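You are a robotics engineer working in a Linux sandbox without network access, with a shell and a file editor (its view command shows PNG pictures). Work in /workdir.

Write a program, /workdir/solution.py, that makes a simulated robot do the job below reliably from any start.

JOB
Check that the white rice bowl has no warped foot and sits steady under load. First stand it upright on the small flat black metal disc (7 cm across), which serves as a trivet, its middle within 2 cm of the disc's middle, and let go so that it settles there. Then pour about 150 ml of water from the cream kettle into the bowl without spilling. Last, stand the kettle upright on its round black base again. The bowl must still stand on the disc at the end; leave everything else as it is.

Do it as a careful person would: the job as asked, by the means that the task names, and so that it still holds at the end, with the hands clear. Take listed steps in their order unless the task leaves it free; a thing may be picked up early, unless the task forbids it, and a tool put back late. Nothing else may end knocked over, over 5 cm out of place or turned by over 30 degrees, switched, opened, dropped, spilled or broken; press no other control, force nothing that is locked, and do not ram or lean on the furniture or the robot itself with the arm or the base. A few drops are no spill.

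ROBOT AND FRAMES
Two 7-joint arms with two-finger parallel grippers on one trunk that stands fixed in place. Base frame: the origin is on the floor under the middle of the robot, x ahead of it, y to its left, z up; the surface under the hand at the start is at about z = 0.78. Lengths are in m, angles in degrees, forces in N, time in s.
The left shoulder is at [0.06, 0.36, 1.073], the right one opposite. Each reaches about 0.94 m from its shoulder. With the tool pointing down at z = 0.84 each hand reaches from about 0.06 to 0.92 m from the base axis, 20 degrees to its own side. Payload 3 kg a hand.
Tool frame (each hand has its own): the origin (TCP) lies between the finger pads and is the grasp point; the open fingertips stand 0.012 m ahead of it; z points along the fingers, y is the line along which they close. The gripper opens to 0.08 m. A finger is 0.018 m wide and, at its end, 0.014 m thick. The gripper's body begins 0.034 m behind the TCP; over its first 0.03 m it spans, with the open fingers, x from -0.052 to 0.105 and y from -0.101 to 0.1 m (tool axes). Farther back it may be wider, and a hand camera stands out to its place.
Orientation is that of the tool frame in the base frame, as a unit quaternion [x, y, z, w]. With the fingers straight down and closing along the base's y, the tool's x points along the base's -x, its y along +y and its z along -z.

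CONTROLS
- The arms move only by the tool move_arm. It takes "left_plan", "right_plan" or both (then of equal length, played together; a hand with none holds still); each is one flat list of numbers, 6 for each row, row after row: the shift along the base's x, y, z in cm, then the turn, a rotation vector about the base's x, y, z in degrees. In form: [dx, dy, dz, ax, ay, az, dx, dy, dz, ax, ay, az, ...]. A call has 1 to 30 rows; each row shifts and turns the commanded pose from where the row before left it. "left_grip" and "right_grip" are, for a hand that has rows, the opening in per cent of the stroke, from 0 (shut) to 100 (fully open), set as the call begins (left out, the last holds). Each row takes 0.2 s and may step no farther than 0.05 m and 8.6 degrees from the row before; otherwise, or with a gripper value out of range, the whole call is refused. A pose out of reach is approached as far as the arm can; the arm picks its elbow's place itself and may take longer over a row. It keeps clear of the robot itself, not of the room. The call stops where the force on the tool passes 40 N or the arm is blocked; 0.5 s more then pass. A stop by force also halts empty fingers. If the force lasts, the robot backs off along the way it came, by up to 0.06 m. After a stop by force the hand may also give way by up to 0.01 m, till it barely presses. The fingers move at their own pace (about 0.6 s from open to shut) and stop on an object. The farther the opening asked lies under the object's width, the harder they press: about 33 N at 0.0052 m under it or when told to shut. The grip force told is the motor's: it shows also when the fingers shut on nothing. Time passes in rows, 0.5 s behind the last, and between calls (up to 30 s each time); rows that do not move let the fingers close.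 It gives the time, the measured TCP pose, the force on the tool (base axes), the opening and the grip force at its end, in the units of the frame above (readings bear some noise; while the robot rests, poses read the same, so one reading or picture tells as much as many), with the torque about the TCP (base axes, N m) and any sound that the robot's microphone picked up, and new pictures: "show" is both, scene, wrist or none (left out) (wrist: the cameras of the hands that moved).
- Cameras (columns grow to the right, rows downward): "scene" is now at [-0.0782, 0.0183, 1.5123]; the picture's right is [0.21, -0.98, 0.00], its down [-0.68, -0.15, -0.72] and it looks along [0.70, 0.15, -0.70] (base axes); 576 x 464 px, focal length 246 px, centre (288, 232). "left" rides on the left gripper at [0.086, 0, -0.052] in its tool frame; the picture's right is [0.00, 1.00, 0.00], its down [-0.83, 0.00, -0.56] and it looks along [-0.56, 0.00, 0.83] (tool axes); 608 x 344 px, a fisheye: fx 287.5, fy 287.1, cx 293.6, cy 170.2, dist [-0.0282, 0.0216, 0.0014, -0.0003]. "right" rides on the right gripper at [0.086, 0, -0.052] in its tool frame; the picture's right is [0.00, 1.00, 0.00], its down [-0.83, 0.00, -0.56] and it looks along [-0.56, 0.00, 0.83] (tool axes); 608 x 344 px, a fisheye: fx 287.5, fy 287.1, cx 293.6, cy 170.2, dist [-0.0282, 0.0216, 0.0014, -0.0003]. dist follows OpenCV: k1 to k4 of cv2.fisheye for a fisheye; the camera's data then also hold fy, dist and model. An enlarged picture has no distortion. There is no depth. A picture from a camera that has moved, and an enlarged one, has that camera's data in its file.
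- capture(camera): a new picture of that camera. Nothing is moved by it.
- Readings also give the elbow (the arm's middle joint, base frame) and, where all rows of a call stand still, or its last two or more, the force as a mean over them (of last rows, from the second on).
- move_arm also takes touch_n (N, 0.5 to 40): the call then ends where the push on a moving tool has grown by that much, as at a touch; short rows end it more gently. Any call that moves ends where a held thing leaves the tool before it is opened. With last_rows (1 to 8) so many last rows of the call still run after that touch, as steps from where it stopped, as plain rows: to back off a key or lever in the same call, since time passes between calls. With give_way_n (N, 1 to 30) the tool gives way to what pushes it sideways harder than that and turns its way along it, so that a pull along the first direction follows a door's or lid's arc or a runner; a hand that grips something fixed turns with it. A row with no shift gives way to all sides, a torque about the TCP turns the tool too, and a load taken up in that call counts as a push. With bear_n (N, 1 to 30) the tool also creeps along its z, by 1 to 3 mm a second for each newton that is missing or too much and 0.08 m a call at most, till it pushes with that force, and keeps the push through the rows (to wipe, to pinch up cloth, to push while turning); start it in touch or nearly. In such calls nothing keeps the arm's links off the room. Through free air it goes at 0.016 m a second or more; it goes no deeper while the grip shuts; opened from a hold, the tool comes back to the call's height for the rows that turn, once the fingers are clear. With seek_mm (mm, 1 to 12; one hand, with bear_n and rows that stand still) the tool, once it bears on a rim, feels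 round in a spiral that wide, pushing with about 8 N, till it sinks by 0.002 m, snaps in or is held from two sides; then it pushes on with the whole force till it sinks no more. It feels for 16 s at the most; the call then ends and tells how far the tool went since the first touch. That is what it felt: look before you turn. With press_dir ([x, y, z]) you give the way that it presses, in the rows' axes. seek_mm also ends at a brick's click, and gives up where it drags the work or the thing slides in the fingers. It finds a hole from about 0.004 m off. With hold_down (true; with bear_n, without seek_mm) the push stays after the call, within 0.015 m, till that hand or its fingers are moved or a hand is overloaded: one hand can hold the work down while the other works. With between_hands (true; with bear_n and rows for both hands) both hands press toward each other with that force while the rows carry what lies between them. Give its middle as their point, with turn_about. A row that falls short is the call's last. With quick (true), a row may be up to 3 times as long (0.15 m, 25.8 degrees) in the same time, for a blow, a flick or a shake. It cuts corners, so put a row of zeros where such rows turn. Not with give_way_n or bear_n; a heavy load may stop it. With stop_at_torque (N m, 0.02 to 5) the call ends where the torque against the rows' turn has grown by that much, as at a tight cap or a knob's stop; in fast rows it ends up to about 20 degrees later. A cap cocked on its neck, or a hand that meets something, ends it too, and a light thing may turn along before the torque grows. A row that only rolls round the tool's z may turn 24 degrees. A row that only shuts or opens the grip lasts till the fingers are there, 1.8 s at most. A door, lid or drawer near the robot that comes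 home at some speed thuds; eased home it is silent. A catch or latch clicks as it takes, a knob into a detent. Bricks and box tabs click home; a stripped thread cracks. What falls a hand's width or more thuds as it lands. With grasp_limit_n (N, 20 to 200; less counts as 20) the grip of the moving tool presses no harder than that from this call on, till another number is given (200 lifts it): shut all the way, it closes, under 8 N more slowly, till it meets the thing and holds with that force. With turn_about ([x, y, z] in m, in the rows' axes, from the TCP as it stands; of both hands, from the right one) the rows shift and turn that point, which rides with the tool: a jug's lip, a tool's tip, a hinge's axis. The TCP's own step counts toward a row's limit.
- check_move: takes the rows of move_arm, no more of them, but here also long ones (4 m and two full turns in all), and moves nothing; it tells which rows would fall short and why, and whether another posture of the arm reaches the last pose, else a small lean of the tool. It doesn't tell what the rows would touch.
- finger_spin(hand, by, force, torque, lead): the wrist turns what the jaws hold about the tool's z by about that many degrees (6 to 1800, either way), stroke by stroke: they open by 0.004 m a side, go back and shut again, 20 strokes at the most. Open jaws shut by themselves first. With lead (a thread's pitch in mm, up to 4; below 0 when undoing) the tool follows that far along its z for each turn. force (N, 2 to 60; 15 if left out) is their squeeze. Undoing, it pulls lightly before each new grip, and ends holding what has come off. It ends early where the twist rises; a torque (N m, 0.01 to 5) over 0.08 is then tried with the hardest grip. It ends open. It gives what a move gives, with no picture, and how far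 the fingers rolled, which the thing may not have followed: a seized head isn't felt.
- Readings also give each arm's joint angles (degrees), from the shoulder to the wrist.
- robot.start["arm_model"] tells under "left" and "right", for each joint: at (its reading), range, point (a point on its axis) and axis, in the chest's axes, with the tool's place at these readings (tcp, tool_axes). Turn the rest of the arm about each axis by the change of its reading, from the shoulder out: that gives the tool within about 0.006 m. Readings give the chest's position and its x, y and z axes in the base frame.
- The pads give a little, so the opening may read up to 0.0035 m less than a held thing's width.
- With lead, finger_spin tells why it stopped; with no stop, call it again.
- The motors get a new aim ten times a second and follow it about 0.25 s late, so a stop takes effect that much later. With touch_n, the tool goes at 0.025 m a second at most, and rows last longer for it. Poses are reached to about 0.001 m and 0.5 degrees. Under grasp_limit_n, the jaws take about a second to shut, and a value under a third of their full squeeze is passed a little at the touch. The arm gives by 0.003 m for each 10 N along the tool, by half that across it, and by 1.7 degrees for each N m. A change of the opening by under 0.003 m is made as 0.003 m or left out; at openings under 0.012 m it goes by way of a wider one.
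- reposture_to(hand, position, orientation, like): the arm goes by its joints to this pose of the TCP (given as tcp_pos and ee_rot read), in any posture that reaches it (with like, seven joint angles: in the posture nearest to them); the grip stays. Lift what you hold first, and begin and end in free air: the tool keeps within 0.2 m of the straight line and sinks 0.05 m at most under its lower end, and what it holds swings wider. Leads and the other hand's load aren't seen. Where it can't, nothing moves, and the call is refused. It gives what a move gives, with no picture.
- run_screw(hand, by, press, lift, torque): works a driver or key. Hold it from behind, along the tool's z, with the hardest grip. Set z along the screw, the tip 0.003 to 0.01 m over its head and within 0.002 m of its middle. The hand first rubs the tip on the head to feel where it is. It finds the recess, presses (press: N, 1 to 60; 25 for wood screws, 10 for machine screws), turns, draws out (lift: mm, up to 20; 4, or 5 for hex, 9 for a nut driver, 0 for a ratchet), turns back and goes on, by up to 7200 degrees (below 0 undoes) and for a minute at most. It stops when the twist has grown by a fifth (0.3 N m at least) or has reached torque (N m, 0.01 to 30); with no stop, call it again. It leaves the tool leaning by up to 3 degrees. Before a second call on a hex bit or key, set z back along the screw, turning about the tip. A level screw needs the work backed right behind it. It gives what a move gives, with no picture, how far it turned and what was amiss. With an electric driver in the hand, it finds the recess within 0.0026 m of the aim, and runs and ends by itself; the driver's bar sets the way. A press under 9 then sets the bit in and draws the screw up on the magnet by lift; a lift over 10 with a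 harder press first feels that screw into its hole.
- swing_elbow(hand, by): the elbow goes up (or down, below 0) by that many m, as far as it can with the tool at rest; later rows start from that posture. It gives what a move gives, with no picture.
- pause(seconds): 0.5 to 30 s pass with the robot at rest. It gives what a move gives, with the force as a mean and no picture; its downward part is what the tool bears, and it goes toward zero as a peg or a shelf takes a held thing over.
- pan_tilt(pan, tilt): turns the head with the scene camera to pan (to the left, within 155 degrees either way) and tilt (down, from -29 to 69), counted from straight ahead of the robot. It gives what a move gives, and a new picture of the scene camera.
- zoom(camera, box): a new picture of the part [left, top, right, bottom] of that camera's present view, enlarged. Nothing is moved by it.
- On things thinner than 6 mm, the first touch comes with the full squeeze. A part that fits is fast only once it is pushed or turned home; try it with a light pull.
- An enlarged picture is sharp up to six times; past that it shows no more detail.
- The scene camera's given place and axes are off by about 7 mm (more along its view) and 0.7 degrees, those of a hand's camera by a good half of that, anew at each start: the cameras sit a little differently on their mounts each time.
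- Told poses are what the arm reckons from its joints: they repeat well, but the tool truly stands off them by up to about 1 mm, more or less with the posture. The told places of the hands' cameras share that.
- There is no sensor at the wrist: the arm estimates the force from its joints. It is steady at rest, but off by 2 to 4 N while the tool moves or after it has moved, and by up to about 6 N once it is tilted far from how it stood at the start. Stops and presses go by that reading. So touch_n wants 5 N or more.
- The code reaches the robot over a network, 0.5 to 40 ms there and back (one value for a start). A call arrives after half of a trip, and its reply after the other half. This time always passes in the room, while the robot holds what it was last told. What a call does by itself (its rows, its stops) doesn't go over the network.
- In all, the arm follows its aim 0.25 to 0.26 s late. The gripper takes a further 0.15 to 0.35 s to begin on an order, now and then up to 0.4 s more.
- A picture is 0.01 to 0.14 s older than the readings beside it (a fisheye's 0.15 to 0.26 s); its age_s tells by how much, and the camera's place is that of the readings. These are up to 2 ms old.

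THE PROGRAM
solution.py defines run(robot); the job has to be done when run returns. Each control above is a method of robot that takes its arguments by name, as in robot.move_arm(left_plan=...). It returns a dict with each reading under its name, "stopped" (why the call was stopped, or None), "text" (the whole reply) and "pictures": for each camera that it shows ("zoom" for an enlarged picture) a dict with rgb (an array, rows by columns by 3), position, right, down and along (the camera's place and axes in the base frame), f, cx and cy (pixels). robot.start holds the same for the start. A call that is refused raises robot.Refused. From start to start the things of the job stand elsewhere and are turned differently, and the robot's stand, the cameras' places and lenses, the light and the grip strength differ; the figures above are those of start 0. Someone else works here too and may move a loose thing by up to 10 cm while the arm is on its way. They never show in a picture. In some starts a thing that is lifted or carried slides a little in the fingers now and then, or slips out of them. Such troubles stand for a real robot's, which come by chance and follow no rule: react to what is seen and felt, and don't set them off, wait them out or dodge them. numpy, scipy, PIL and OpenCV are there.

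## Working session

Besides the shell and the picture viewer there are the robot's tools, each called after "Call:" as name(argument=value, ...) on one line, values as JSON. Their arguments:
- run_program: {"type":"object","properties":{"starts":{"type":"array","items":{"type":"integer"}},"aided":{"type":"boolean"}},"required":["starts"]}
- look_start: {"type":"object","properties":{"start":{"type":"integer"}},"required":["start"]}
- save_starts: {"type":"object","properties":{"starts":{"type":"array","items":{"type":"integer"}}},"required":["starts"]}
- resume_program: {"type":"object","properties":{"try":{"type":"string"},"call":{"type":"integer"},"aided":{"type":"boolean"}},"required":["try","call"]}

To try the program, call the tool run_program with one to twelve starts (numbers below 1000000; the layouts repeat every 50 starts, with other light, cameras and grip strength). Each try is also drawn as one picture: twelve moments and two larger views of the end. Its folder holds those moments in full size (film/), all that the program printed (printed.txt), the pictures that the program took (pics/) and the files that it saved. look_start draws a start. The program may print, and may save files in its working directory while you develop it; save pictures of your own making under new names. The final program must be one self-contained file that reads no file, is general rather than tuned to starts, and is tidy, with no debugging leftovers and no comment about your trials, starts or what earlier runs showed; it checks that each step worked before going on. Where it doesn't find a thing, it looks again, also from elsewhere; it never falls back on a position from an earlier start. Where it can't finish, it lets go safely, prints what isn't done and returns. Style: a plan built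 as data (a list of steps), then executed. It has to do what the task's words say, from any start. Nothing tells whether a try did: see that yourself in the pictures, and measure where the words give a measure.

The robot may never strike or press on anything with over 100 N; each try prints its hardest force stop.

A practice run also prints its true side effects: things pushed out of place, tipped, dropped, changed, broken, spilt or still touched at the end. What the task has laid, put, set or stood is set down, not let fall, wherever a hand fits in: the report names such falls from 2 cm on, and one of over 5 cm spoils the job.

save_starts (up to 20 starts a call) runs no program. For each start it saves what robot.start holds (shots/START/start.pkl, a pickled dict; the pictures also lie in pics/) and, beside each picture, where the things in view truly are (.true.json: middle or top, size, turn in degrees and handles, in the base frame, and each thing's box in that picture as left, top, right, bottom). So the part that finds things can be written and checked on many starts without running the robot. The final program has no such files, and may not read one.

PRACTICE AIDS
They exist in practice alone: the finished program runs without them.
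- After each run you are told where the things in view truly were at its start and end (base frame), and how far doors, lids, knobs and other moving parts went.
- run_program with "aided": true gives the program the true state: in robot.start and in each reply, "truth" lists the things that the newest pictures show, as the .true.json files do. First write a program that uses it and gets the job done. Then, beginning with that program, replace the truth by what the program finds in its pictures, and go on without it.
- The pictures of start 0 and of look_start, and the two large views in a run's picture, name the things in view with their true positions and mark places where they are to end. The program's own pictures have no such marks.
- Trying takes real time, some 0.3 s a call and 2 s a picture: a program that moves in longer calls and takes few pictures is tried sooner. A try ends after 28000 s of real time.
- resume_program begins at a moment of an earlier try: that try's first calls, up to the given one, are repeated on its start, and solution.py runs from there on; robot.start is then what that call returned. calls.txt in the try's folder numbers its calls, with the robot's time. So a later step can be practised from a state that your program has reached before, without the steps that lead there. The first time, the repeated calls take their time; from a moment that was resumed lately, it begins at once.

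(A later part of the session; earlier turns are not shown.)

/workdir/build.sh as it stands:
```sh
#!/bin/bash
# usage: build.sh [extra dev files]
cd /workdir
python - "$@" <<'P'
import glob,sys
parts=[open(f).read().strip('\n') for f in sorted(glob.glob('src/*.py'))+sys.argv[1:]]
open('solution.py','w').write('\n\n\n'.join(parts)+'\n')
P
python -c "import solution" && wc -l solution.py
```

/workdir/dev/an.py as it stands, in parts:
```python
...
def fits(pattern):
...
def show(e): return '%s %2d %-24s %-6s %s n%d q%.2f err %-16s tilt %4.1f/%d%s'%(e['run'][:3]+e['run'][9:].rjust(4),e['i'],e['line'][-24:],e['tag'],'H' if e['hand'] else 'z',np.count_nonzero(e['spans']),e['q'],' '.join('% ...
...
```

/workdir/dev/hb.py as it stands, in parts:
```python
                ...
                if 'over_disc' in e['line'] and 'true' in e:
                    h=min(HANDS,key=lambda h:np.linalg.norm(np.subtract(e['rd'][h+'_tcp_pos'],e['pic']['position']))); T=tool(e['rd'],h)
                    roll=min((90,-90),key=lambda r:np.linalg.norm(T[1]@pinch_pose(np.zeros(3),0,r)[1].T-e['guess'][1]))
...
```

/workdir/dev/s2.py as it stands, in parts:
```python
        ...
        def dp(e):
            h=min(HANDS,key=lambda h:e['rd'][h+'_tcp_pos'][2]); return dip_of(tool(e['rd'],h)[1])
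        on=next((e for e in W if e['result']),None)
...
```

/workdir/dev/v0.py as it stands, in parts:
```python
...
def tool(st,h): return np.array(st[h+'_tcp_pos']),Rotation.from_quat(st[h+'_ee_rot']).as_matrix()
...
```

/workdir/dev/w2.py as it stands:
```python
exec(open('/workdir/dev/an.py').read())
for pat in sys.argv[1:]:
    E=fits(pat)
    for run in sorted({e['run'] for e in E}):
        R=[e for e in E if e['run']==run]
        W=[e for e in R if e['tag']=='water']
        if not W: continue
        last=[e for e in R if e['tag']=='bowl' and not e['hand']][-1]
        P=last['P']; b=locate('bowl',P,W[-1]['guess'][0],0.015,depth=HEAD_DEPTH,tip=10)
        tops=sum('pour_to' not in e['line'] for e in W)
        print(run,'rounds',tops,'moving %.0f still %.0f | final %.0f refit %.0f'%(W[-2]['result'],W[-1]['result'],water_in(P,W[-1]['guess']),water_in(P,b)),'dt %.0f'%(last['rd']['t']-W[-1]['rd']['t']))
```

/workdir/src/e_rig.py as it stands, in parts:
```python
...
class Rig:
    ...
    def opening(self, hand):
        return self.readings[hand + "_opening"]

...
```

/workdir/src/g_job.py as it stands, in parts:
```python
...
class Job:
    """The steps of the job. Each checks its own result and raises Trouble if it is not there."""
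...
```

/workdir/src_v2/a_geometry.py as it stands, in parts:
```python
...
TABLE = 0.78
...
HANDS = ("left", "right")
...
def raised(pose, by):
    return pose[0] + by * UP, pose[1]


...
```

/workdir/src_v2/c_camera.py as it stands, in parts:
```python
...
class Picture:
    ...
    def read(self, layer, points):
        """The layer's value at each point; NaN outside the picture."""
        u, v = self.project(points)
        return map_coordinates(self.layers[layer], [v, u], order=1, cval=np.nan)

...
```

Call:
run_program(starts=[44,102,121], aided=true)

```text
start 44: the program ran to its end; ended at 271 s after 165 calls; force stops 0; side effects: none; picture: runs/046_start44/film.png
truly, at the start (base frame, m): rice bowl middle [0.589, 0.119, 0.812], turned 112.0 degrees; burner cap middle [0.35, 0.24, 0.788], turned 51.0 degrees; kettle middle [0.79, -0.052, 0.894], turned -90.0 degrees; kettle lid middle [0.791, -0.024, 0.995], turned to -0.0 degrees (shut 0.0, open 82.0); microwave power dial middle [0.59, 0.597, 0.974], turned to 180.0 degrees (shut 0.0, open 180.0); urn lid middle [0.691, -0.51, 1.187], turned -90.0 degrees; kettle switch middle [0.693, -0.076, 0.818], turned to -0.0 degrees (shut 0.0, open 14.0); sponge middle [0.53, -0.25, 0.795]; mug middle [0.713, 0.463, 0.828], turned -80.0 degrees; microwave timer dial middle [0.59, 0.597, 0.877], turned to -0.0 degrees (shut 0.0, open 300.0); urn tap lever middle [0.535, -0.51, 0.953], turned to 0.0 degrees (shut 0.0, open 60.0)
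truly, at the end (base frame, m): rice bowl middle [0.353, 0.237, 0.828], turned 134.0 degrees; burner cap middle [0.35, 0.24, 0.788], turned 51.0 degrees; kettle middle [0.76, -0.026, 0.894], turned -170.0 degrees; urn lid middle [0.691, -0.51, 1.187], turned -90.0 degrees; urn tap lever middle [0.535, -0.51, 0.953], turned to 0.0 degrees (shut 0.0, open 60.0); microwave power dial middle [0.59, 0.597, 0.974], turned to 180.0 degrees (shut 0.0, open 180.0)
truly, parts that move: kettle lid turns from 0 (shut) to 82 (open) degrees: -0 at the start, -0 to 2.5 on the way, -0 at the end; microwave power dial turns from 0 (shut) to 180 (open) degrees: 180 at the start, 180 to 180 on the way, 180 at the end; kettle switch turns from 0 (shut) to 14 (open) degrees: -0 at the start, -0 to -0 on the way, 0 at the end; microwave timer dial turns from 0 (shut) to 300 (open) degrees: -0 at the start, -0 to -0 on the way, -0 at the end; urn tap lever turns from 0 (shut) to 60 (open) degrees: 0 at the start, 0 to 0 on the way, 0 at the end; urn heat dial turns from 180 (shut) to 0 (open) degrees: 180 at the start, 180 to 180 on the way, 180 at the end
seat touch [-6.0]; Done: the bowl stands on the disc with about 149 ml, the kettle on its base.
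end t 270.6 calls 165

start 102: the program ran to its end; ended at 279 s after 150 calls; force stops 0; side effects: none; picture: runs/046_start102/film.png
truly, at the start (base frame, m): rice bowl middle [0.607, 0.169, 0.812], turned 109.0 degrees; burner cap middle [0.371, 0.134, 0.788], turned 27.0 degrees; kettle middle [0.708, -0.123, 0.894], turned -90.0 degrees; kettle lid middle [0.709, -0.095, 0.995], turned to -0.0 degrees (shut 0.0, open 82.0); urn lid middle [0.691, -0.51, 1.187], turned -90.0 degrees; mug middle [0.631, 0.392, 0.828], turned -80.0 degrees; microwave power dial middle [0.59, 0.597, 0.974], turned to 180.0 degrees (shut 0.0, open 180.0); urn tap lever middle [0.535, -0.51, 0.953], turned to 0.0 degrees (shut 0.0, open 60.0); kettle switch middle [0.611, -0.147, 0.818], turned to -0.0 degrees (shut 0.0, open 14.0); sponge middle [0.53, -0.25, 0.795]; mug middle [0.764, 0.267, 0.828], turned -103.0 degrees; mug middle [0.769, 0.141, 0.828], turned -86.0 degrees; mug middle [0.767, 0.391, 0.828], turned -92.0 degrees; urn heat dial middle [0.582, -0.45, 0.831], turned to 180.0 degrees (shut 180.0, open 0.0); microwave timer dial middle [0.59, 0.597, 0.877], turned to -0.0 degrees (shut 0.0, open 300.0); kettle base middle [0.708, -0.092, 0.791], turned -90.0 degrees
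truly, at the end (base frame, m): rice bowl middle [0.377, 0.136, 0.828], turned -178.0 degrees; burner cap middle [0.371, 0.134, 0.788], turned 27.0 degrees; kettle middle [0.677, -0.086, 0.894], turned 168.0 degrees; urn lid middle [0.691, -0.51, 1.187], turned -90.0 degrees; urn tap lever middle [0.535, -0.51, 0.953], turned to 0.0 degrees (shut 0.0, open 60.0); microwave power dial middle [0.59, 0.597, 0.974], turned to 180.0 degrees (shut 0.0, open 180.0)
truly, parts that move: kettle lid turns from 0 (shut) to 82 (open) degrees: -0 at the start, -0 to 2.8 on the way, -0 at the end; microwave power dial turns from 0 (shut) to 180 (open) degrees: 180 at the start, 180 to 180 on the way, 180 at the end; urn tap lever turns from 0 (shut) to 60 (open) degrees: 0 at the start, 0 to 0 on the way, 0 at the end; kettle switch turns from 0 (shut) to 14 (open) degrees: -0 at the start, -0 to -0 on the way, 0 at the end; urn heat dial turns from 180 (shut) to 0 (open) degrees: 180 at the start, 180 to 180 on the way, 180 at the end; microwave timer dial turns from 0 (shut) to 300 (open) degrees: -0 at the start, -0 to -0 on the way, -0 at the end
seat touch [0.1]; Done: the bowl stands on the disc with about 153 ml, the kettle on its base.
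end t 278.4 calls 150

start 121: the program ran to its end; ended at 409 s after 242 calls; force stops 0; side effects: none; picture: runs/046_start121/film.png
truly, at the start (base frame, m): rice bowl middle [0.638, -0.031, 0.812], turned -56.0 degrees; burner cap middle [0.419, -0.148, 0.788], turned -13.0 degrees; kettle middle [0.79, -0.299, 0.894], turned -90.0 degrees; urn tap lever middle [0.535, -0.56, 0.953], turned to 0.0 degrees (shut 0.0, open 60.0); sponge middle [0.53, -0.3, 0.795]; urn heat dial middle [0.582, -0.5, 0.831], turned to 180.0 degrees (shut 180.0, open 0.0); urn lid middle [0.691, -0.56, 1.187], turned -90.0 degrees; kettle switch middle [0.693, -0.323, 0.818], turned to -0.0 degrees (shut 0.0, open 14.0); tea towel middle [0.371, -0.603, 0.781], its own corners [[0.291, -0.45, 0.782], [0.289, -0.746, 0.781], [0.442, -0.753, 0.781], [0.444, -0.457, 0.782]], 100% lying open; kettle lid middle [0.791, -0.271, 0.995], turned to -0.0 degrees (shut 0.0, open 82.0); urn middle [0.665, -0.56, 0.975], turned -90.0 degrees; tea table right drawer middle [0.416, -0.48, 0.666], slid to 0.0 (shut 0.0, open 0.32)
truly, at the end (base frame, m): rice bowl middle [0.421, -0.147, 0.828], turned -94.0 degrees; burner cap middle [0.419, -0.148, 0.788], turned -13.0 degrees; kettle middle [0.783, -0.239, 0.894], turned 122.0 degrees; urn lid middle [0.691, -0.56, 1.187], turned -90.0 degrees; urn tap lever middle [0.535, -0.56, 0.953], turned to 0.0 degrees (shut 0.0, open 60.0); microwave power dial middle [0.59, 0.547, 0.974], turned to 180.0 degrees (shut 0.0, open 180.0)
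truly, parts that move: urn tap lever turns from 0 (shut) to 60 (open) degrees: 0 at the start, 0 to 0 on the way, 0 at the end; urn heat dial turns from 180 (shut) to 0 (open) degrees: 180 at the start, 180 to 180 on the way, 180 at the end; kettle switch turns from 0 (shut) to 14 (open) degrees: -0 at the start, -0 to -0 on the way, 0 at the end; kettle lid turns from 0 (shut) to 82 (open) degrees: -0 at the start, -0 to 3.1 on the way, -0 at the end; tea table right drawer slides from 0 (shut) to 320 (open) mm: 0 at the start, 0 to 0 on the way, 0 at the end; microwave power dial turns from 0 (shut) to 180 (open) degrees: 180 at the start, 180 to 180 on the way, 180 at the end
seat touch [-4.2]; Done: the bowl stands on the disc with about 141 ml, the kettle on its base.
end t 408.9 calls 242
```

```bash
cd /workdir; export OMP_NUM_THREADS=1; python dev/s2.py 046; python dev/w2.py 046; cat > dev/cb.py <<'E'
exec(open('/workdir/dev/an.py').read())
for pat in sys.argv[1:]:
  for e in fits(pat):
    if e['tag'] in('bowl','disc') and e['hand'] and 'true' in e:
        h=min(HANDS,key=lambda h:np.linalg.norm(np.subtract(e['rd'][h+'_tcp_pos'],e['pic']['position'])))
        print(show(e),'foot %.0f'%(1000*(e['true'][2]-0.0315-TABLE)) if e['tag']=='bowl' else '','tcp %.0f'%(1000*(e['rd'][h+'_tcp_pos'][2]-TABLE)),'t',e['rd']['t'])
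E
python dev/cb.py 046
```

```text
046_start102 bowl 6mm/3° kettle 1mm/0° z0.894 onset d90/79 37,81,111,127 d93 => 153 | b:l k:l-13 t:r-38 k:l-13 kq0.35
046_start121 bowl 2mm/3° kettle 2mm/0° z0.894 onset d81/77 124,124,128,136 d94 => 141 | b:r k:r-59 t:r-38 t:r-38 t:r-5 k:r-58 kq0.16
    046 121 53 plan_again               base   z n3 q0.39 err    4    4    0   tilt  0.0/0
    046 121 125 pour/look_at_load        kettle H n3 q0.24 err   -1  -10   -2   tilt 81.7/76 yaw -9.1
046_start44 bowl 4mm/5° kettle 1mm/0° z0.894 onset d85/78 125,126,130,136 d90 => 149 | b:r k:l8 t:r-38 k:l9 kq0.51
046_start102 rounds 1 moving 127 still 153 | final 155 refit 155 dt 52
046_start121 rounds 1 moving 136 still 141 | final 140 refit 138 dt 44
046_start44 rounds 1 moving 136 still 149 | final 150 refit 149 dt 42
046 102  8 pick_bowl                bowl   H n2 q0.54 err   -2    1   -1   tilt  0.0/0 foot 1 tcp 154 t 20.3
046 102  9 pick_bowl                bowl   H n5 q0.39 err   -2    2    1   tilt  0.9/0 foot 1 tcp 92 t 22.4
046 102 10 rry_bowl/bowl_in_fingers bowl   H n5 q0.49 err   -3    3    1   tilt  1.6/2 foot 38 tcp 89 t 30.3
046 102 11 rry_bowl/bowl_in_fingers bowl   H n5 q0.52 err    1    3   -0   tilt  2.0/1 foot 38 tcp 90 t 34.6
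046 102 12 place_bowl               disc   H n2 q0.60 err    0    1   -0   tilt  0.0/0  tcp 92 t 38.9
046 102 13 ver_disc/bowl_in_fingers bowl   H n5 q0.39 err   -4   -4    4   tilt  0.7/1 foot 40 tcp 92 t 38.9
046 102 14 ver_disc/bowl_in_fingers bowl   H n5 q0.39 err   -4   -0    3   tilt  1.4/1 foot 35 tcp 86 t 41.8
046 102 15 place_bowl               bowl   H n5 q0.47 err   -0    0    4   tilt  2.4/3 foot 16 tcp 174 t 51.4
046 121  8 pick_bowl                bowl   H n2 q0.42 err   -2    2   -1   tilt  0.0/0 foot 1 tcp 154 t 20.6
046 121  9 pick_bowl                bowl   H n5 q0.38 err   -1    2    1   tilt  1.2/0 foot 1 tcp 93 t 22.7
046 121 10 rry_bowl/bowl_in_fingers bowl   H n5 q0.38 err   -3    2    3   tilt  1.0/1 foot 39 tcp 89 t 30.4
046 121 11 rry_bowl/bowl_in_fingers bowl   H n5 q0.43 err   -1    1    1   tilt  1.6/1 foot 38 tcp 87 t 34.1
046 121 12 place_bowl               disc   H n2 q0.48 err    0    0   -0   tilt  0.0/0  tcp 88 t 37.7
046 121 13 ver_disc/bowl_in_fingers bowl   H n5 q0.57 err   -0    0    2   tilt  1.5/1 foot 38 tcp 88 t 37.7
046 121 14 ver_disc/bowl_in_fingers bowl   H n5 q0.55 err   -0    0    1   tilt  0.2/1 foot 38 tcp 89 t 40.4
046 121 15 place_bowl               bowl   H n5 q0.64 err   -2    2    2   tilt  1.9/3 foot 16 tcp 172 t 50.0
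046  44  8 pick_bowl                bowl   H n2 q0.47 err   -1    2   -1   tilt  0.0/0 foot 1 tcp 154 t 20.0
046  44  9 pick_bowl                bowl   H n5 q0.44 err   -2    2    2   tilt  0.2/0 foot 1 tcp 92 t 22.2
046  44 10 rry_bowl/bowl_in_fingers bowl   H n5 q0.51 err   -0    1    1   tilt  1.3/1 foot 38 tcp 89 t 29.8
046  44 11 rry_bowl/bowl_in_fingers bowl   H n5 q0.52 err   -2    1    1   tilt  0.9/1 foot 39 tcp 90 t 33.3
046  44 12 place_bowl               disc   H n2 q0.57 err   -0    1   -0   tilt  0.0/0  tcp 89 t 36.9
046  44 13 ver_disc/bowl_in_fingers bowl   H n5 q0.51 err   -1    2    1   tilt  2.0/1 foot 38 tcp 89 t 36.9
046  44 14 ver_disc/bowl_in_fingers bowl   H n5 q0.46 err   -1    3    1   tilt  0.3/1 foot 38 tcp 92 t 39.9
046  44 15 place_bowl               bowl   H n5 q0.51 err   -2    1    3   tilt  5.1/5 foot 16 tcp 174 t 50.0
```

View /workdir/runs/046_start44/film.png

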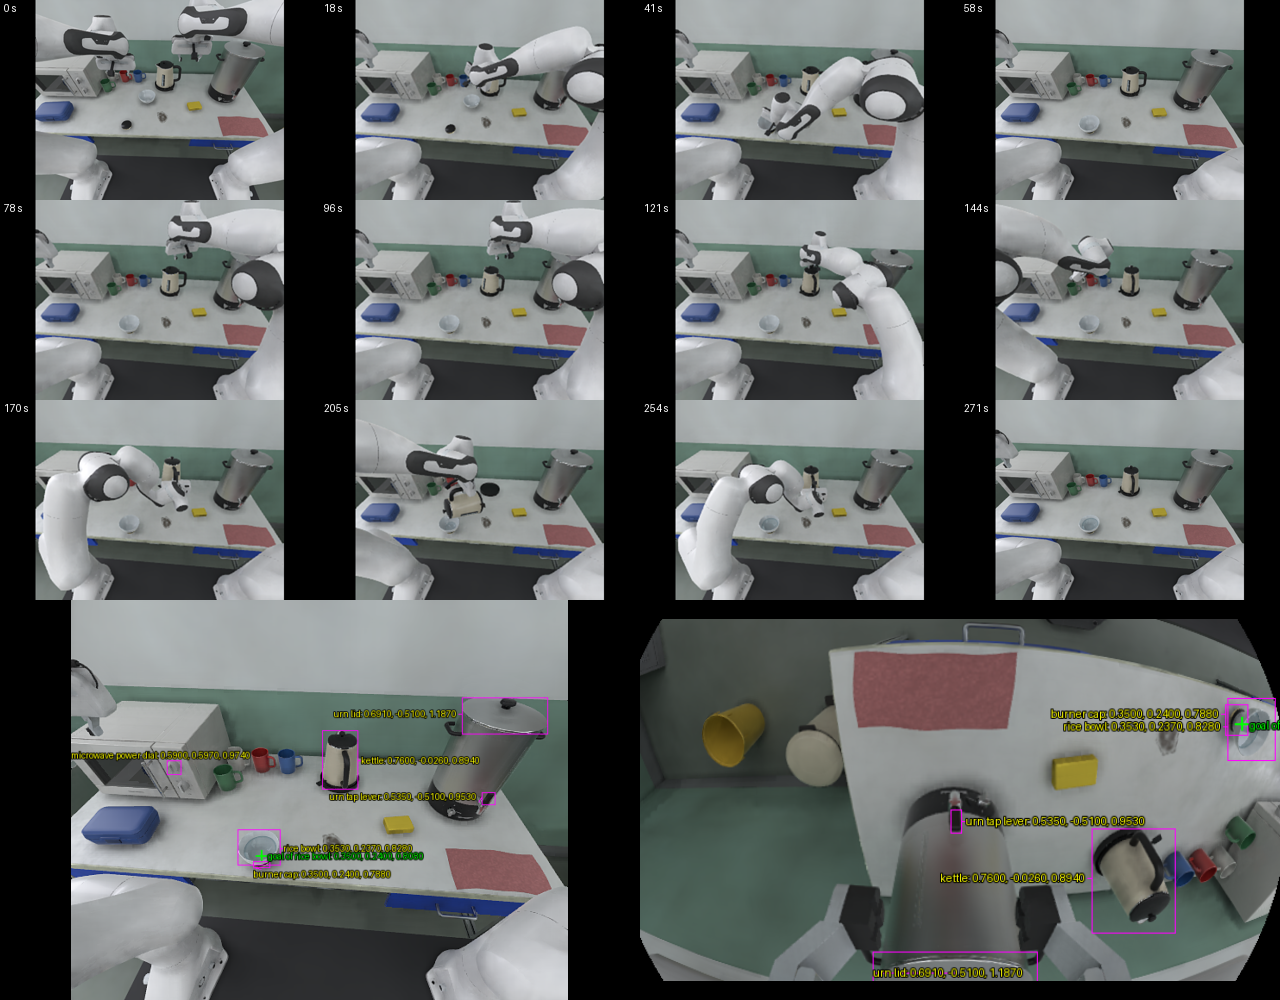

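```bash
cd /workdir; export OMP_NUM_THREADS=1; cat > dev/x10.py <<'E'
# fault injection: the bowl hangs 18 mm lower in the fingers
STOP_AT='plan_pouring'
_feel=Job.feel_for
def feel_for(self,pose,name):
    return _feel(self,raised(pose,0.018) if name=='bowl' else pose,name)
Job.feel_for=feel_for
E
./build.sh dev/x10.py dev/shim.py; python dev/s2.py 03[0-7] 04[01] 2>/dev/null | grep -o 'bowl [0-9]*mm/[0-9]*°' | sort | uniq -c | sort -k3 | tr '\n' ';'
```

```text
1370 solution.py
      1 bowl 10mm/5°;      1 bowl 11mm/3°;      1 bowl 2mm/3°;      2 bowl 3mm/3°;      1 bowl 3mm/5°;      4 bowl 4mm/3°;      1 bowl 4mm/5°;      2 bowl 5mm/5°;      1 bowl 64mm/17°;      3 bowl 6mm/3°;      5 bowl 6mm/5°;      1 bowl 7mm/3°;      3 bowl 7mm/5°;      3 bowl 8mm/5°;      2 bowl 9mm/5°;
```

Call:
run_program(starts=[94,123,137], aided=true)

```text
start 94: the program ran to its end; ended at 59 s after 38 calls; force stops 0; side effects: none; picture: runs/047_start94/film.png
truly, at the start (base frame, m): rice bowl middle [0.589, 0.119, 0.812], turned 112.0 degrees; burner cap middle [0.35, 0.24, 0.788], turned 51.0 degrees; kettle middle [0.79, -0.052, 0.894], turned -90.0 degrees; kettle lid middle [0.791, -0.024, 0.995], turned to -0.0 degrees (shut 0.0, open 82.0); kettle switch middle [0.693, -0.076, 0.818], turned to -0.0 degrees (shut 0.0, open 14.0); sponge middle [0.53, -0.25, 0.795]; kettle base middle [0.79, -0.021, 0.791], turned -90.0 degrees; microwave power dial middle [0.59, 0.597, 0.974], turned to 180.0 degrees (shut 0.0, open 180.0); urn lid middle [0.691, -0.51, 1.187], turned -90.0 degrees; urn heat dial middle [0.582, -0.45, 0.831], turned to 180.0 degrees (shut 180.0, open 0.0); urn tap lever middle [0.535, -0.51, 0.953], turned to 0.0 degrees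 (shut 0.0, open 60.0); microwave timer dial middle [0.59, 0.597, 0.877], turned to -0.0 degrees (shut 0.0, open 300.0)
truly, at the end (base frame, m): rice bowl middle [0.354, 0.239, 0.828], turned 131.0 degrees; burner cap middle [0.35, 0.24, 0.788], turned 51.0 degrees; kettle middle [0.79, -0.052, 0.894], turned -90.0 degrees; urn lid middle [0.691, -0.51, 1.187], turned -90.0 degrees; urn tap lever middle [0.535, -0.51, 0.953], turned to 0.0 degrees (shut 0.0, open 60.0); microwave power dial middle [0.59, 0.597, 0.974], turned to 180.0 degrees (shut 0.0, open 180.0)
truly, parts that move: kettle lid turns from 0 (shut) to 82 (open) degrees: -0 at the start, -0 to -0 on the way, -0 at the end; kettle switch turns from 0 (shut) to 14 (open) degrees: -0 at the start, -0 to -0 on the way, -0 at the end; microwave power dial turns from 0 (shut) to 180 (open) degrees: 180 at the start, 180 to 180 on the way, 180 at the end; urn heat dial turns from 180 (shut) to 0 (open) degrees: 180 at the start, 180 to 180 on the way, 180 at the end; urn tap lever turns from 0 (shut) to 60 (open) degrees: 0 at the start, 0 to 0 on the way, 0 at the end; microwave timer dial turns from 0 (shut) to 300 (open) degrees: -0 at the start, -0 to -0 on the way, -0 at the end
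end t 58.2 calls 38

start 123: the program ran to its end; ended at 59 s after 38 calls; force stops 0; side effects: none; picture: runs/047_start123/film.png
truly, at the start (base frame, m): rice bowl middle [0.62, 0.072, 0.812], turned -160.0 degrees; burner cap middle [0.317, 0.223, 0.788], turned -146.0 degrees; kettle middle [0.79, -0.161, 0.894], turned -90.0 degrees; kettle lid middle [0.791, -0.133, 0.995], turned to -0.0 degrees (shut 0.0, open 82.0); kettle switch middle [0.693, -0.185, 0.818], turned to -0.0 degrees (shut 0.0, open 14.0); sponge middle [0.53, -0.35, 0.795]; microwave power dial middle [0.59, 0.497, 0.974], turned to 180.0 degrees (shut 0.0, open 180.0); mug middle [0.713, 0.354, 0.828], turned -80.0 degrees; microwave timer dial middle [0.59, 0.497, 0.877], turned to -0.0 degrees (shut 0.0, open 300.0); urn lid middle [0.691, -0.61, 1.187], turned -90.0 degrees; urn tap lever middle [0.535, -0.61, 0.953], turned to 0.0 degrees (shut 0.0, open 60.0); kettle base middle [0.79, -0.13, 0.791], turned -90.0 degrees; urn heat dial middle [0.582, -0.55, 0.831], turned to 180.0 degrees (shut 180.0, open 0.0); mug middle [0.846, 0.229, 0.828], turned -103.0 degrees; mug middle [0.851, 0.103, 0.828], turned -86.0 degrees
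truly, at the end (base frame, m): rice bowl middle [0.321, 0.224, 0.828], turned -129.0 degrees; burner cap middle [0.317, 0.223, 0.788], turned -146.0 degrees; kettle middle [0.79, -0.161, 0.894], turned -90.0 degrees; urn lid middle [0.691, -0.61, 1.187], turned -90.0 degrees; urn tap lever middle [0.535, -0.61, 0.953], turned to 0.0 degrees (shut 0.0, open 60.0); microwave power dial middle [0.59, 0.497, 0.974], turned to 180.0 degrees (shut 0.0, open 180.0)
truly, parts that move: kettle lid turns from 0 (shut) to 82 (open) degrees: -0 at the start, -0 to -0 on the way, -0 at the end; kettle switch turns from 0 (shut) to 14 (open) degrees: -0 at the start, -0 to -0 on the way, -0 at the end; microwave power dial turns from 0 (shut) to 180 (open) degrees: 180 at the start, 180 to 180 on the way, 180 at the end; microwave timer dial turns from 0 (shut) to 300 (open) degrees: -0 at the start, -0 to -0 on the way, -0 at the end; urn tap lever turns from 0 (shut) to 60 (open) degrees: 0 at the start, 0 to 0 on the way, 0 at the end; urn heat dial turns from 180 (shut) to 0 (open) degrees: 180 at the start, 180 to 180 on the way, 180 at the end
end t 59.0 calls 38

start 137: the program ran to its end; ended at 119 s after 80 calls; force stops 0; side effects: none; picture: runs/047_start137/film.png
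truly, at the start (base frame, m): rice bowl middle [0.547, 0.105, 0.812], turned 90.0 degrees; burner cap middle [0.321, -0.119, 0.788], turned 28.0 degrees; kettle middle [0.79, -0.28, 0.894], turned -90.0 degrees; sponge middle [0.53, -0.3, 0.795]; kettle lid middle [0.791, -0.252, 0.995], turned to -0.0 degrees (shut 0.0, open 82.0); urn tap lever middle [0.535, -0.56, 0.953], turned to 0.0 degrees (shut 0.0, open 60.0); kettle switch middle [0.693, -0.304, 0.818], turned to -0.0 degrees (shut 0.0, open 14.0); urn lid middle [0.691, -0.56, 1.187], turned -90.0 degrees; mug middle [0.713, 0.235, 0.828], turned -80.0 degrees; urn heat dial middle [0.582, -0.5, 0.831], turned to 180.0 degrees (shut 180.0, open 0.0); microwave power dial middle [0.59, 0.547, 0.974], turned to 180.0 degrees (shut 0.0, open 180.0)
truly, at the end (base frame, m): rice bowl middle [0.326, -0.127, 0.828], turned 31.0 degrees; burner cap middle [0.318, -0.12, 0.788], turned 28.0 degrees; kettle middle [0.79, -0.28, 0.894], turned -90.0 degrees; urn lid middle [0.691, -0.56, 1.187], turned -90.0 degrees; urn tap lever middle [0.535, -0.56, 0.953], turned to 0.0 degrees (shut 0.0, open 60.0); microwave power dial middle [0.59, 0.547, 0.974], turned to 180.0 degrees (shut 0.0, open 180.0)
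truly, parts that move: kettle lid turns from 0 (shut) to 82 (open) degrees: -0 at the start, -0 to -0 on the way, -0 at the end; urn tap lever turns from 0 (shut) to 60 (open) degrees: 0 at the start, 0 to 0 on the way, 0 at the end; kettle switch turns from 0 (shut) to 14 (open) degrees: -0 at the start, -0 to -0 on the way, -0 at the end; urn heat dial turns from 180 (shut) to 0 (open) degrees: 180 at the start, 180 to 180 on the way, 180 at the end; microwave power dial turns from 0 (shut) to 180 (open) degrees: 180 at the start, 180 to 180 on the way, 180 at the end
STOP 25 stopped in row 2 (right hand): the held thing left the tool; the commanded pose is now the measured one
Could not stand the bowl on the disc: the right arm stopped: stopped in row 2 (right hand): the held thing left the tool; the commanded pose is now the measured one.
MOVED rice bowl [0.392, -0.092, 0.812] [0.428, -0.034, 0.812] call 41 t 61.4 [0.73 0.09]
Could not pick up the bowl: the bowl is not where it should be.
end t 118.4 calls 80
```

```bash
cd /workdir; export OMP_NUM_THREADS=1; python dev/cb.py 047; sed -n 20,30p runs/047_start137/calls.txt | cut -c1-160
```

```text
047 123  8 pick_bowl                bowl   H n2 q0.56 err   -3   -1   -1   tilt  0.0/0 foot 1 tcp 154 t 20.8
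047 123  9 pick_bowl                bowl   H n5 q0.46 err   -2   -1    1   tilt  0.8/0 foot 1 tcp 92 t 22.9
047 123 10 rry_bowl/bowl_in_fingers bowl   H n5 q0.41 err   -3   -1    1   tilt  1.9/1 foot 20 tcp 90 t 29.8
047 123 11 rry_bowl/bowl_in_fingers bowl   H n5 q0.45 err   -1    1    0   tilt  1.6/1 foot 39 tcp 108 t 33.9
047 123 12 place_bowl               disc   H n2 q0.63 err   -0   -1   -0   tilt  0.0/0  tcp 110 t 37.9
047 123 13 ver_disc/bowl_in_fingers bowl   H n5 q0.40 err   -1    0    1   tilt  1.7/2 foot 40 tcp 110 t 37.9
047 123 14 ver_disc/bowl_in_fingers bowl   H n5 q0.42 err   -2   -0    1   tilt  0.6/0 foot 38 tcp 106 t 40.8
047 123 15 place_bowl               bowl   H n5 q0.55 err   -2   -1    3   tilt  3.0/3 foot 16 tcp 188 t 50.8
047 137  8 pick_bowl                bowl   H n2 q0.36 err    1    1   -1   tilt  0.0/0 foot 1 tcp 154 t 20.6
047 137  9 pick_bowl                bowl   H n5 q0.43 err   -2   -1    3   tilt  0.5/0 foot 1 tcp 92 t 22.7
047 137 10 rry_bowl/bowl_in_fingers bowl   H n5 q0.38 err   -3   -1    4   tilt  2.5/2 foot 17 tcp 89 t 29.1
047 137 11 rry_bowl/bowl_in_fingers bowl   H n5 q0.38 err   -0    1    1   tilt  0.7/2 foot 37 tcp 108 t 33.3
047 137 20 pick_bowl                bowl   H n4 q0.60 err    1   -1   -0   tilt  1.9/0 foot 1 tcp 154 t 59.9
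047 137 21 pick_bowl                bowl   H n5 q0.11 err  -37  -57    2   tilt 13.9/0 foot 1 tcp 93 t 62.3
047 137 30 pick_bowl                bowl   H n4 q0.58 err    2   -1   -0   tilt  1.9/0 foot 1 tcp 154 t 84.2
047 137 31 pick_bowl                bowl   H n5 q0.41 err   -0    0    1   tilt  0.4/0 foot 1 tcp 93 t 86.5
047 137 32 rry_bowl/bowl_in_fingers bowl   H n5 q0.32 err   -2    2    2   tilt  1.3/0 foot 22 tcp 89 t 93.2
047 137 33 rry_bowl/bowl_in_fingers bowl   H n5 q0.38 err   -3    1    4   tilt  1.4/1 foot 36 tcp 104 t 96.2
047 137 34 place_bowl               disc   H n2 q0.55 err    1   -2   -0   tilt  0.0/0  tcp 104 t 99.2
047 137 35 ver_disc/bowl_in_fingers bowl   H n5 q0.42 err   -2    2    3   tilt  0.9/0 foot 36 tcp 104 t 99.2
047 137 36 ver_disc/bowl_in_fingers bowl   H n5 q0.42 err   -5    2    5   tilt  1.5/1 foot 37 tcp 104 t 102.3
047 137 37 place_bowl               bowl   H n5 q0.65 err   -1    1    4   tilt  5.2/5 foot 16 tcp 185 t 111.8
047  94  8 pick_bowl                bowl   H n2 q0.51 err   -2    3   -1   tilt  0.0/0 foot 1 tcp 155 t 20.8
047  94  9 pick_bowl                bowl   H n5 q0.46 err   -2    2    2   tilt  0.3/0 foot 1 tcp 92 t 23.0
047  94 10 rry_bowl/bowl_in_fingers bowl   H n5 q0.41 err   -2    2    1   tilt  1.1/1 foot 21 tcp 89 t 29.8
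047  94 11 rry_bowl/bowl_in_fingers bowl   H n5 q0.45 err   -2    2    2   tilt  0.7/1 foot 38 tcp 107 t 33.4
047  94 12 place_bowl               disc   H n2 q0.51 err   -1    1   -0   tilt  0.0/0  tcp 106 t 37.1
047  94 13 ver_disc/bowl_in_fingers bowl   H n5 q0.44 err   -1    2    2   tilt  0.7/1 foot 37 tcp 106 t 37.1
047  94 14 ver_disc/bowl_in_fingers bowl   H n5 q0.42 err   -3    2    2   tilt  0.3/0 foot 38 tcp 106 t 40.2
047  94 15 place_bowl               bowl   H n5 q0.52 err   -2    4    1   tilt  4.9/5 foot 16 tcp 187 t 50.0
20 30.3 s move_arm
21 32.4 s move_arm
22 33.3 s move_arm
23 34.5 s move_arm
24 36.6 s move_arm
25 37.2 s move_arm
26 40.0 s move_arm
27 41.3 s move_arm
28 42.4 s move_arm
29 47.3 s move_arm
30 48.3 s pan_tilt
```

View /workdir/runs/047_start137/film.png

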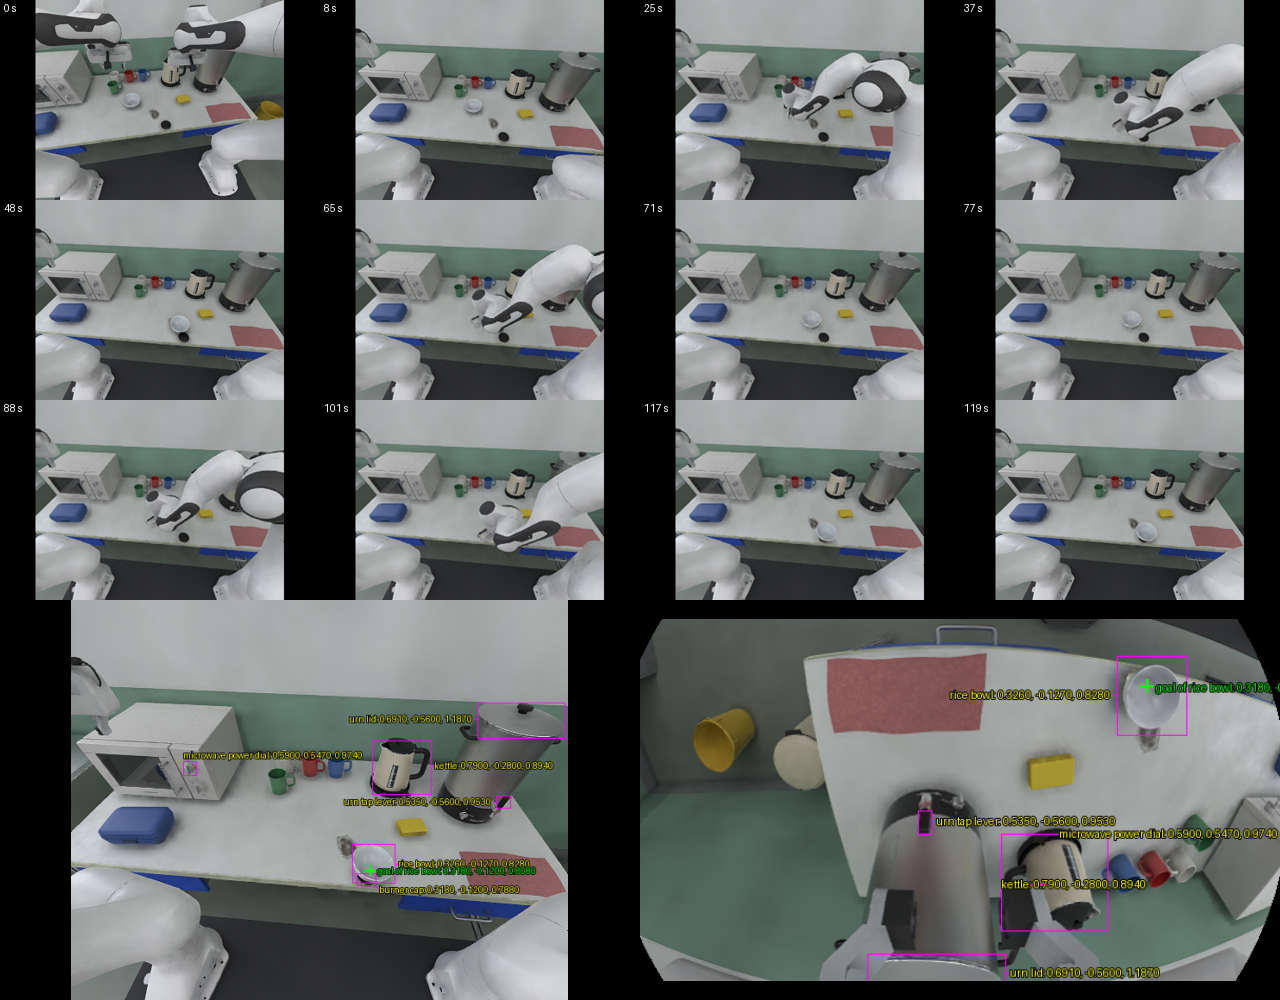

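```bash
cd /workdir; export OMP_NUM_THREADS=1; cat > dev/ks.py <<'E'
exec(open('/workdir/dev/an.py').read())
for d in sorted(glob.glob('/workdir/runs/0[234]*')):
    name=os.path.basename(d)
    if int(name[:3])<28: continue
    try: E=fits(name)
    except Exception as x: continue
    E=[e for e in E if e['run']==name and e['T']]
    S=[];Bz=[]
    for e in E:
        if not e['hand']: continue
        h=min(HANDS,key=lambda h:np.linalg.norm(np.subtract(e['rd'][h+'_tcp_pos'],e['pic']['position']))); p,R=tool(e['rd'],h)
        if e['tag']=='kettle' and e['rd'][h+'_opening']<0.01:
            S.append(1000*((np.array(e['T']['kettle']['handles'][0])-p)@R))
        if e['tag']=='bowl' and e['rd'][h+'_opening']<0.01: Bz.append(1000*(p[2]-e['T']['rice bowl']['centre'][2]))
    if S: S=np.array(S); print(name,'bowl',np.round(Bz).astype(int).tolist(),'kettle x first %.0f min %.0f max %.0f last %.0f'%(S[0,0],S[:,0].min(),S[:,0].max(),S[-1,0]),'z %.0f..%.0f'%(S[:,2].min(),S[:,2].max()),'y %.0f..%.0f'%(S[:,1].min(),S[:,1].max()))
E
python dev/ks.py
```

```text
028_start100 bowl [20, 20] kettle x first 9 min 5 max 10 last 6 z -21..-19 y -1..1
028_start101 bowl [20, 22] kettle x first 10 min 3 max 10 last 8 z -22..-18 y -0..1
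028_start102 bowl [17, 19] kettle x first 9 min 3 max 9 last 4 z -21..-19 y -1..1
028_start104 bowl [19, 21] kettle x first 7 min 4 max 8 last 5 z -21..-19 y -1..1
028_start106 bowl [19, 20] kettle x first 10 min 3 max 10 last 9 z -22..-19 y -1..1
028_start107 bowl [20, 22] kettle x first 8 min 5 max 8 last 6 z -21..-18 y -1..1
028_start108 bowl [18, 21] kettle x first 10 min 3 max 10 last 10 z -22..-18 y -1..1
030_start105 bowl [18, 20] kettle x first 11 min 6 max 11 last 10 z -21..-18 y -1..0
030_start109 bowl [22, 22] kettle x first 8 min 4 max 8 last 6 z -21..-19 y -0..1
030_start113 bowl [18, 20] kettle x first 8 min 1 max 9 last 7 z -21..-19 y -0..2
030_start121 bowl [19, 20] kettle x first 10 min 10 max 11 last 10 z -19..-18 y -1..0
030_start125 bowl [19, 20] kettle x first 9 min 5 max 10 last 9 z -21..-18 y -1..1
030_start137 bowl [24, 26] kettle x first 8 min 3 max 8 last 4 z -21..-19 y -1..1
033_start109 bowl [19, 19] kettle x first 9 min 5 max 9 last 7 z -21..-18 y -1..1
033_start126 bowl [19, 23] kettle x first 9 min 6 max 9 last 8 z -20..-18 y -1..1
034_start105 bowl [17, 19] kettle x first 10 min 3 max 10 last 9 z -22..-18 y -1..1
034_start109 bowl [20, 20] kettle x first 9 min 5 max 9 last 7 z -21..-18 y -1..1
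034_start110 bowl [22, 24] kettle x first 10 min 3 max 11 last 10 z -23..-19 y -1..1
034_start118 bowl [19, 22] kettle x first 8 min 2 max 9 last 3 z -21..-19 y -1..1
034_start121 bowl [30, 28] kettle x first 8 min 2 max 9 last 7 z -22..-19 y -1..1
035_start111 bowl [20, 21] kettle x first 9 min 6 max 9 last 7 z -19..-18 y -1..1
035_start112 bowl [22, 22] kettle x first 11 min 4 max 11 last 11 z -22..-18 y -1..0
035_start114 bowl [21, 22] kettle x first 9 min 7 max 10 last 7 z -20..-18 y -1..1
035_start115 bowl [18, 19] kettle x first 10 min 4 max 11 last 10 z -23..-18 y -1..0
035_start116 bowl [22, 23] kettle x first 8 min 5 max 8 last 5 z -20..-19 y -0..1
035_start117 bowl [18, 19] kettle x first 8 min 4 max 8 last 4 z -20..-19 y -1..1
035_start119 bowl [19, 22] kettle x first 10 min 5 max 11 last 10 z -23..-18 y -1..1
035_start120 bowl [18, 22] kettle x first 9 min 2 max 9 last 6 z -21..-19 y -0..1
035_start122 bowl [19, 20] kettle x first 9 min 3 max 9 last 7 z -22..-19 y -1..0
035_start123 bowl [21, 24] kettle x first 9 min 3 max 10 last 10 z -22..-19 y -1..1
035_start124 bowl [19, 22] kettle x first 8 min 4 max 8 last 5 z -20..-19 y -1..1
036_start127 bowl [17, 22] kettle x first 10 min 3 max 11 last 10 z -23..-18 y -1..1
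036_start128 bowl [19, 20] kettle x first 10 min 4 max 11 last 10 z -22..-18 y -1..1
036_start129 bowl [18, 21] kettle x first 10 min 4 max 11 last 10 z -22..-18 y -0..1
036_start130 bowl [18, 18] kettle x first 8 min 2 max 9 last 2 z -21..-19 y -1..0
036_start131 bowl [22, 21] kettle x first 8 min 5 max 8 last 6 z -21..-19 y -0..1
036_start132 bowl [22, 23] kettle x first 9 min 3 max 10 last 10 z -23..-18 y -0..1
036_start134 bowl [22, 23] kettle x first 10 min 7 max 10 last 8 z -21..-18 y -1..1
036_start135 bowl [19, 23] kettle x first 10 min 4 max 10 last 10 z -22..-18 y -0..0
036_start136 bowl [20, 22] kettle x first 8 min 1 max 8 last 5 z -21..-19 y -1..1
036_start138 bowl [18, 18] kettle x first 9 min 5 max 9 last 6 z -21..-19 y -1..0
036_start139 bowl [19, 22] kettle x first 10 min 3 max 10 last 9 z -22..-18 y -1..0
037_start113 bowl [17, 19] kettle x first 9 min 3 max 9 last 9 z -21..-18 y 0..1
037_start133 bowl [22, 22] kettle x first 10 min 4 max 11 last 10 z -22..-18 y -0..1
040_start102 bowl [28, 36, 18, 19] kettle x first 10 min 4 max 11 last 10 z -23..-18 y -1..2
040_start125 bowl [23, 23] kettle x first 10 min 4 max 10 last 8 z -21..-18 y -1..1
041_start121 bowl [21, 21] kettle x first 9 min 2 max 10 last 9 z -22..-18 y -1..0
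041_start156 bowl [19, 19] kettle x first 10 min 3 max 10 last 9 z -22..-19 y -1..0
041_start159 bowl [20, 21] kettle x first 8 min 2 max 9 last 8 z -21..-18 y -1..1
041_start163 bowl [18, 19] kettle x first 8 min 5 max 8 last 7 z -21..-19 y -2..0
041_start171 bowl [19, 20] kettle x first 8 min 4 max 8 last 6 z -21..-19 y -1..1
041_start175 bowl [21, 20] kettle x first 8 min 2 max 9 last 8 z -22..-18 y -1..0
046_start102 bowl [19, 20, 20, 19] kettle x first 8 min -1 max 9 last -0 z -22..-19 y -1..2
046_start121 bowl [18, 17, 18, 19] kettle x first 10 min 4 max 10 last 9 z -22..-18 y -1..0
046_start44 bowl [19, 19, 19, 22] kettle x first 7 min 5 max 8 last 6 z -21..-18 y -1..1
```

```bash
cd /workdir; cat > dev/x11.py <<'E'
# fault injection: the kettle hangs 30 mm lower in the fingers
_feel=Job.feel_for
def feel_for(self,pose,name):
    return _feel(self,raised(pose,0.03) if name=='handle' else pose,name)
Job.feel_for=feel_for
E
./build.sh dev/x11.py dev/shim.py
```

```text
1369 solution.py
```

Call:
run_program(starts=[153,170], aided=true)

```text
start 153: the program ran to its end; ended at 289 s after 157 calls; force stops 0; side effects: none; picture: runs/048_start153/film.png
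truly, at the start (base frame, m): rice bowl middle [0.621, 0.127, 0.812], turned 157.0 degrees; burner cap middle [0.481, 0.113, 0.788], turned -179.0 degrees; kettle middle [0.79, -0.097, 0.894], turned -90.0 degrees; urn lid middle [0.691, -0.56, 1.187], turned -90.0 degrees; kettle lid middle [0.791, -0.069, 0.995], turned to -0.0 degrees (shut 0.0, open 82.0); microwave power dial middle [0.59, 0.547, 0.974], turned to 180.0 degrees (shut 0.0, open 180.0); urn tap lever middle [0.535, -0.56, 0.953], turned to 0.0 degrees (shut 0.0, open 60.0); sponge middle [0.53, -0.3, 0.795]; kettle switch middle [0.693, -0.121, 0.818], turned to -0.0 degrees (shut 0.0, open 14.0); mug middle [0.713, 0.418, 0.828], turned -80.0 degrees; microwave timer dial middle [0.59, 0.547, 0.877], turned to -0.0 degrees (shut 0.0, open 300.0); urn heat dial middle [0.582, -0.5, 0.831], turned to 180.0 degrees (shut 180.0, open 0.0); urn middle [0.665, -0.56, 0.975], turned -90.0 degrees; mug middle [0.846, 0.293, 0.828], turned -103.0 degrees; mug middle [0.851, 0.167, 0.828], turned -86.0 degrees
truly, at the end (base frame, m): rice bowl middle [0.484, 0.112, 0.828], turned 144.0 degrees; burner cap middle [0.481, 0.113, 0.788], turned -179.0 degrees; kettle middle [0.771, -0.043, 0.894], turned 126.0 degrees; urn lid middle [0.691, -0.56, 1.187], turned -90.0 degrees; urn tap lever middle [0.535, -0.56, 0.953], turned to 0.0 degrees (shut 0.0, open 60.0); microwave power dial middle [0.59, 0.547, 0.974], turned to 180.0 degrees (shut 0.0, open 180.0)
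truly, parts that move: kettle lid turns from 0 (shut) to 82 (open) degrees: -0 at the start, -0 to 2 on the way, -0 at the end; microwave power dial turns from 0 (shut) to 180 (open) degrees: 180 at the start, 180 to 180 on the way, 180 at the end; urn tap lever turns from 0 (shut) to 60 (open) degrees: 0 at the start, 0 to 0 on the way, 0 at the end; kettle switch turns from 0 (shut) to 14 (open) degrees: -0 at the start, -0 to -0 on the way, 0 at the end; microwave timer dial turns from 0 (shut) to 300 (open) degrees: -0 at the start, -0 to -0 on the way, -0 at the end; urn heat dial turns from 180 (shut) to 0 (open) degrees: 180 at the start, 180 to 180 on the way, 180 at the end
seat touch [-3.7]; Done: the bowl stands on the disc with about 145 ml, the kettle on its base.
end t 288.6 calls 157

start 170: the program ran to its end; ended at 407 s after 345 calls; force stops 0; side effects: rice bowl tipped; picture: runs/048_start170/film.png
truly, at the start (base frame, m): rice bowl middle [0.718, 0.13, 0.812], turned 170.0 degrees; burner cap middle [0.464, 0.32, 0.788], turned -61.0 degrees; kettle middle [0.827, -0.173, 0.894], turned -90.0 degrees; kettle lid middle [0.828, -0.145, 0.995], turned to -0.0 degrees (shut 0.0, open 82.0); microwave power dial middle [0.59, 0.547, 0.974], turned to 180.0 degrees (shut 0.0, open 180.0); kettle switch middle [0.73, -0.197, 0.818], turned to -0.0 degrees (shut 0.0, open 14.0); sponge middle [0.53, -0.3, 0.795]; microwave timer dial middle [0.59, 0.547, 0.877], turned to -0.0 degrees (shut 0.0, open 300.0); mug middle [0.75, 0.342, 0.828], turned -80.0 degrees; urn lid middle [0.691, -0.56, 1.187], turned -90.0 degrees; urn tap lever middle [0.535, -0.56, 0.953], turned to 0.0 degrees (shut 0.0, open 60.0); kettle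 base middle [0.827, -0.142, 0.791], turned -90.0 degrees
truly, at the end (base frame, m): rice bowl middle [0.472, 0.382, 0.823], turned -173.0 degrees; burner cap middle [0.464, 0.32, 0.789], turned -61.0 degrees; kettle middle [0.79, -0.138, 0.894], turned 177.0 degrees; urn lid middle [0.691, -0.56, 1.187], turned -90.0 degrees; urn tap lever middle [0.535, -0.56, 0.953], turned to 0.0 degrees (shut 0.0, open 60.0); microwave power dial middle [0.59, 0.547, 0.974], turned to 180.0 degrees (shut 0.0, open 180.0)
truly, parts that move: kettle lid turns from 0 (shut) to 82 (open) degrees: -0 at the start, -0 to 3 on the way, -0 at the end; microwave power dial turns from 0 (shut) to 180 (open) degrees: 180 at the start, 180 to 180 on the way, 180 at the end; kettle switch turns from 0 (shut) to 14 (open) degrees: -0 at the start, -0 to -0 on the way, 0 at the end; microwave timer dial turns from 0 (shut) to 300 (open) degrees: -0 at the start, -0 to -0 on the way, -0 at the end; urn tap lever turns from 0 (shut) to 60 (open) degrees: 0 at the start, 0 to 0 on the way, 0 at the end; urn heat dial turns from 180 (shut) to 0 (open) degrees: 180 at the start, 180 to 180 on the way, 180 at the end
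MOVED rice bowl [0.718, 0.13, 0.812] [0.67, 0.17, 0.812] call 14 t 22.3 [0.1 0.9]
MOVED rice bowl [0.67, 0.17, 0.812] [0.655, 0.183, 0.812] call 15 t 23.2 [0.11 0.91]
Could not pick up the bowl: the bowl is not where it should be.
MOVED rice bowl [0.467, 0.318, 0.828] [0.471, 0.382, 0.823] call 131 t 245.9 [0.28 1.02]
Could not pour 150 ml into the bowl: the inside of the bowl is hidden.
seat touch [-1.6]; Could not look at the things again: the bowl, the disc or the kettle is not to be seen.
Could not find the things: the bowl, the disc or the kettle is not to be seen.
Could not find the things: the bowl, the disc or the kettle is not to be seen.
Could not find the things: the bowl, the disc or the kettle is not to be seen.
Could not find the things: the bowl, the disc or the kettle is not to be seen.
Could not find the things: the bowl, the disc or the kettle is not to be seen.
Could not find the things: the bowl, the disc or the kettle is not to be seen.
Could not find the things: the bowl, the disc or the kettle is not to be seen.
Could not find the things: the bowl, the disc or the kettle is not to be seen.
Could not find the things: the bowl, the disc or the kettle is not to be seen.
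Not done: standing the bowl on the disc; pouring 150 ml into the bowl; standing the kettle on its base
end t 405.5 calls 345
```

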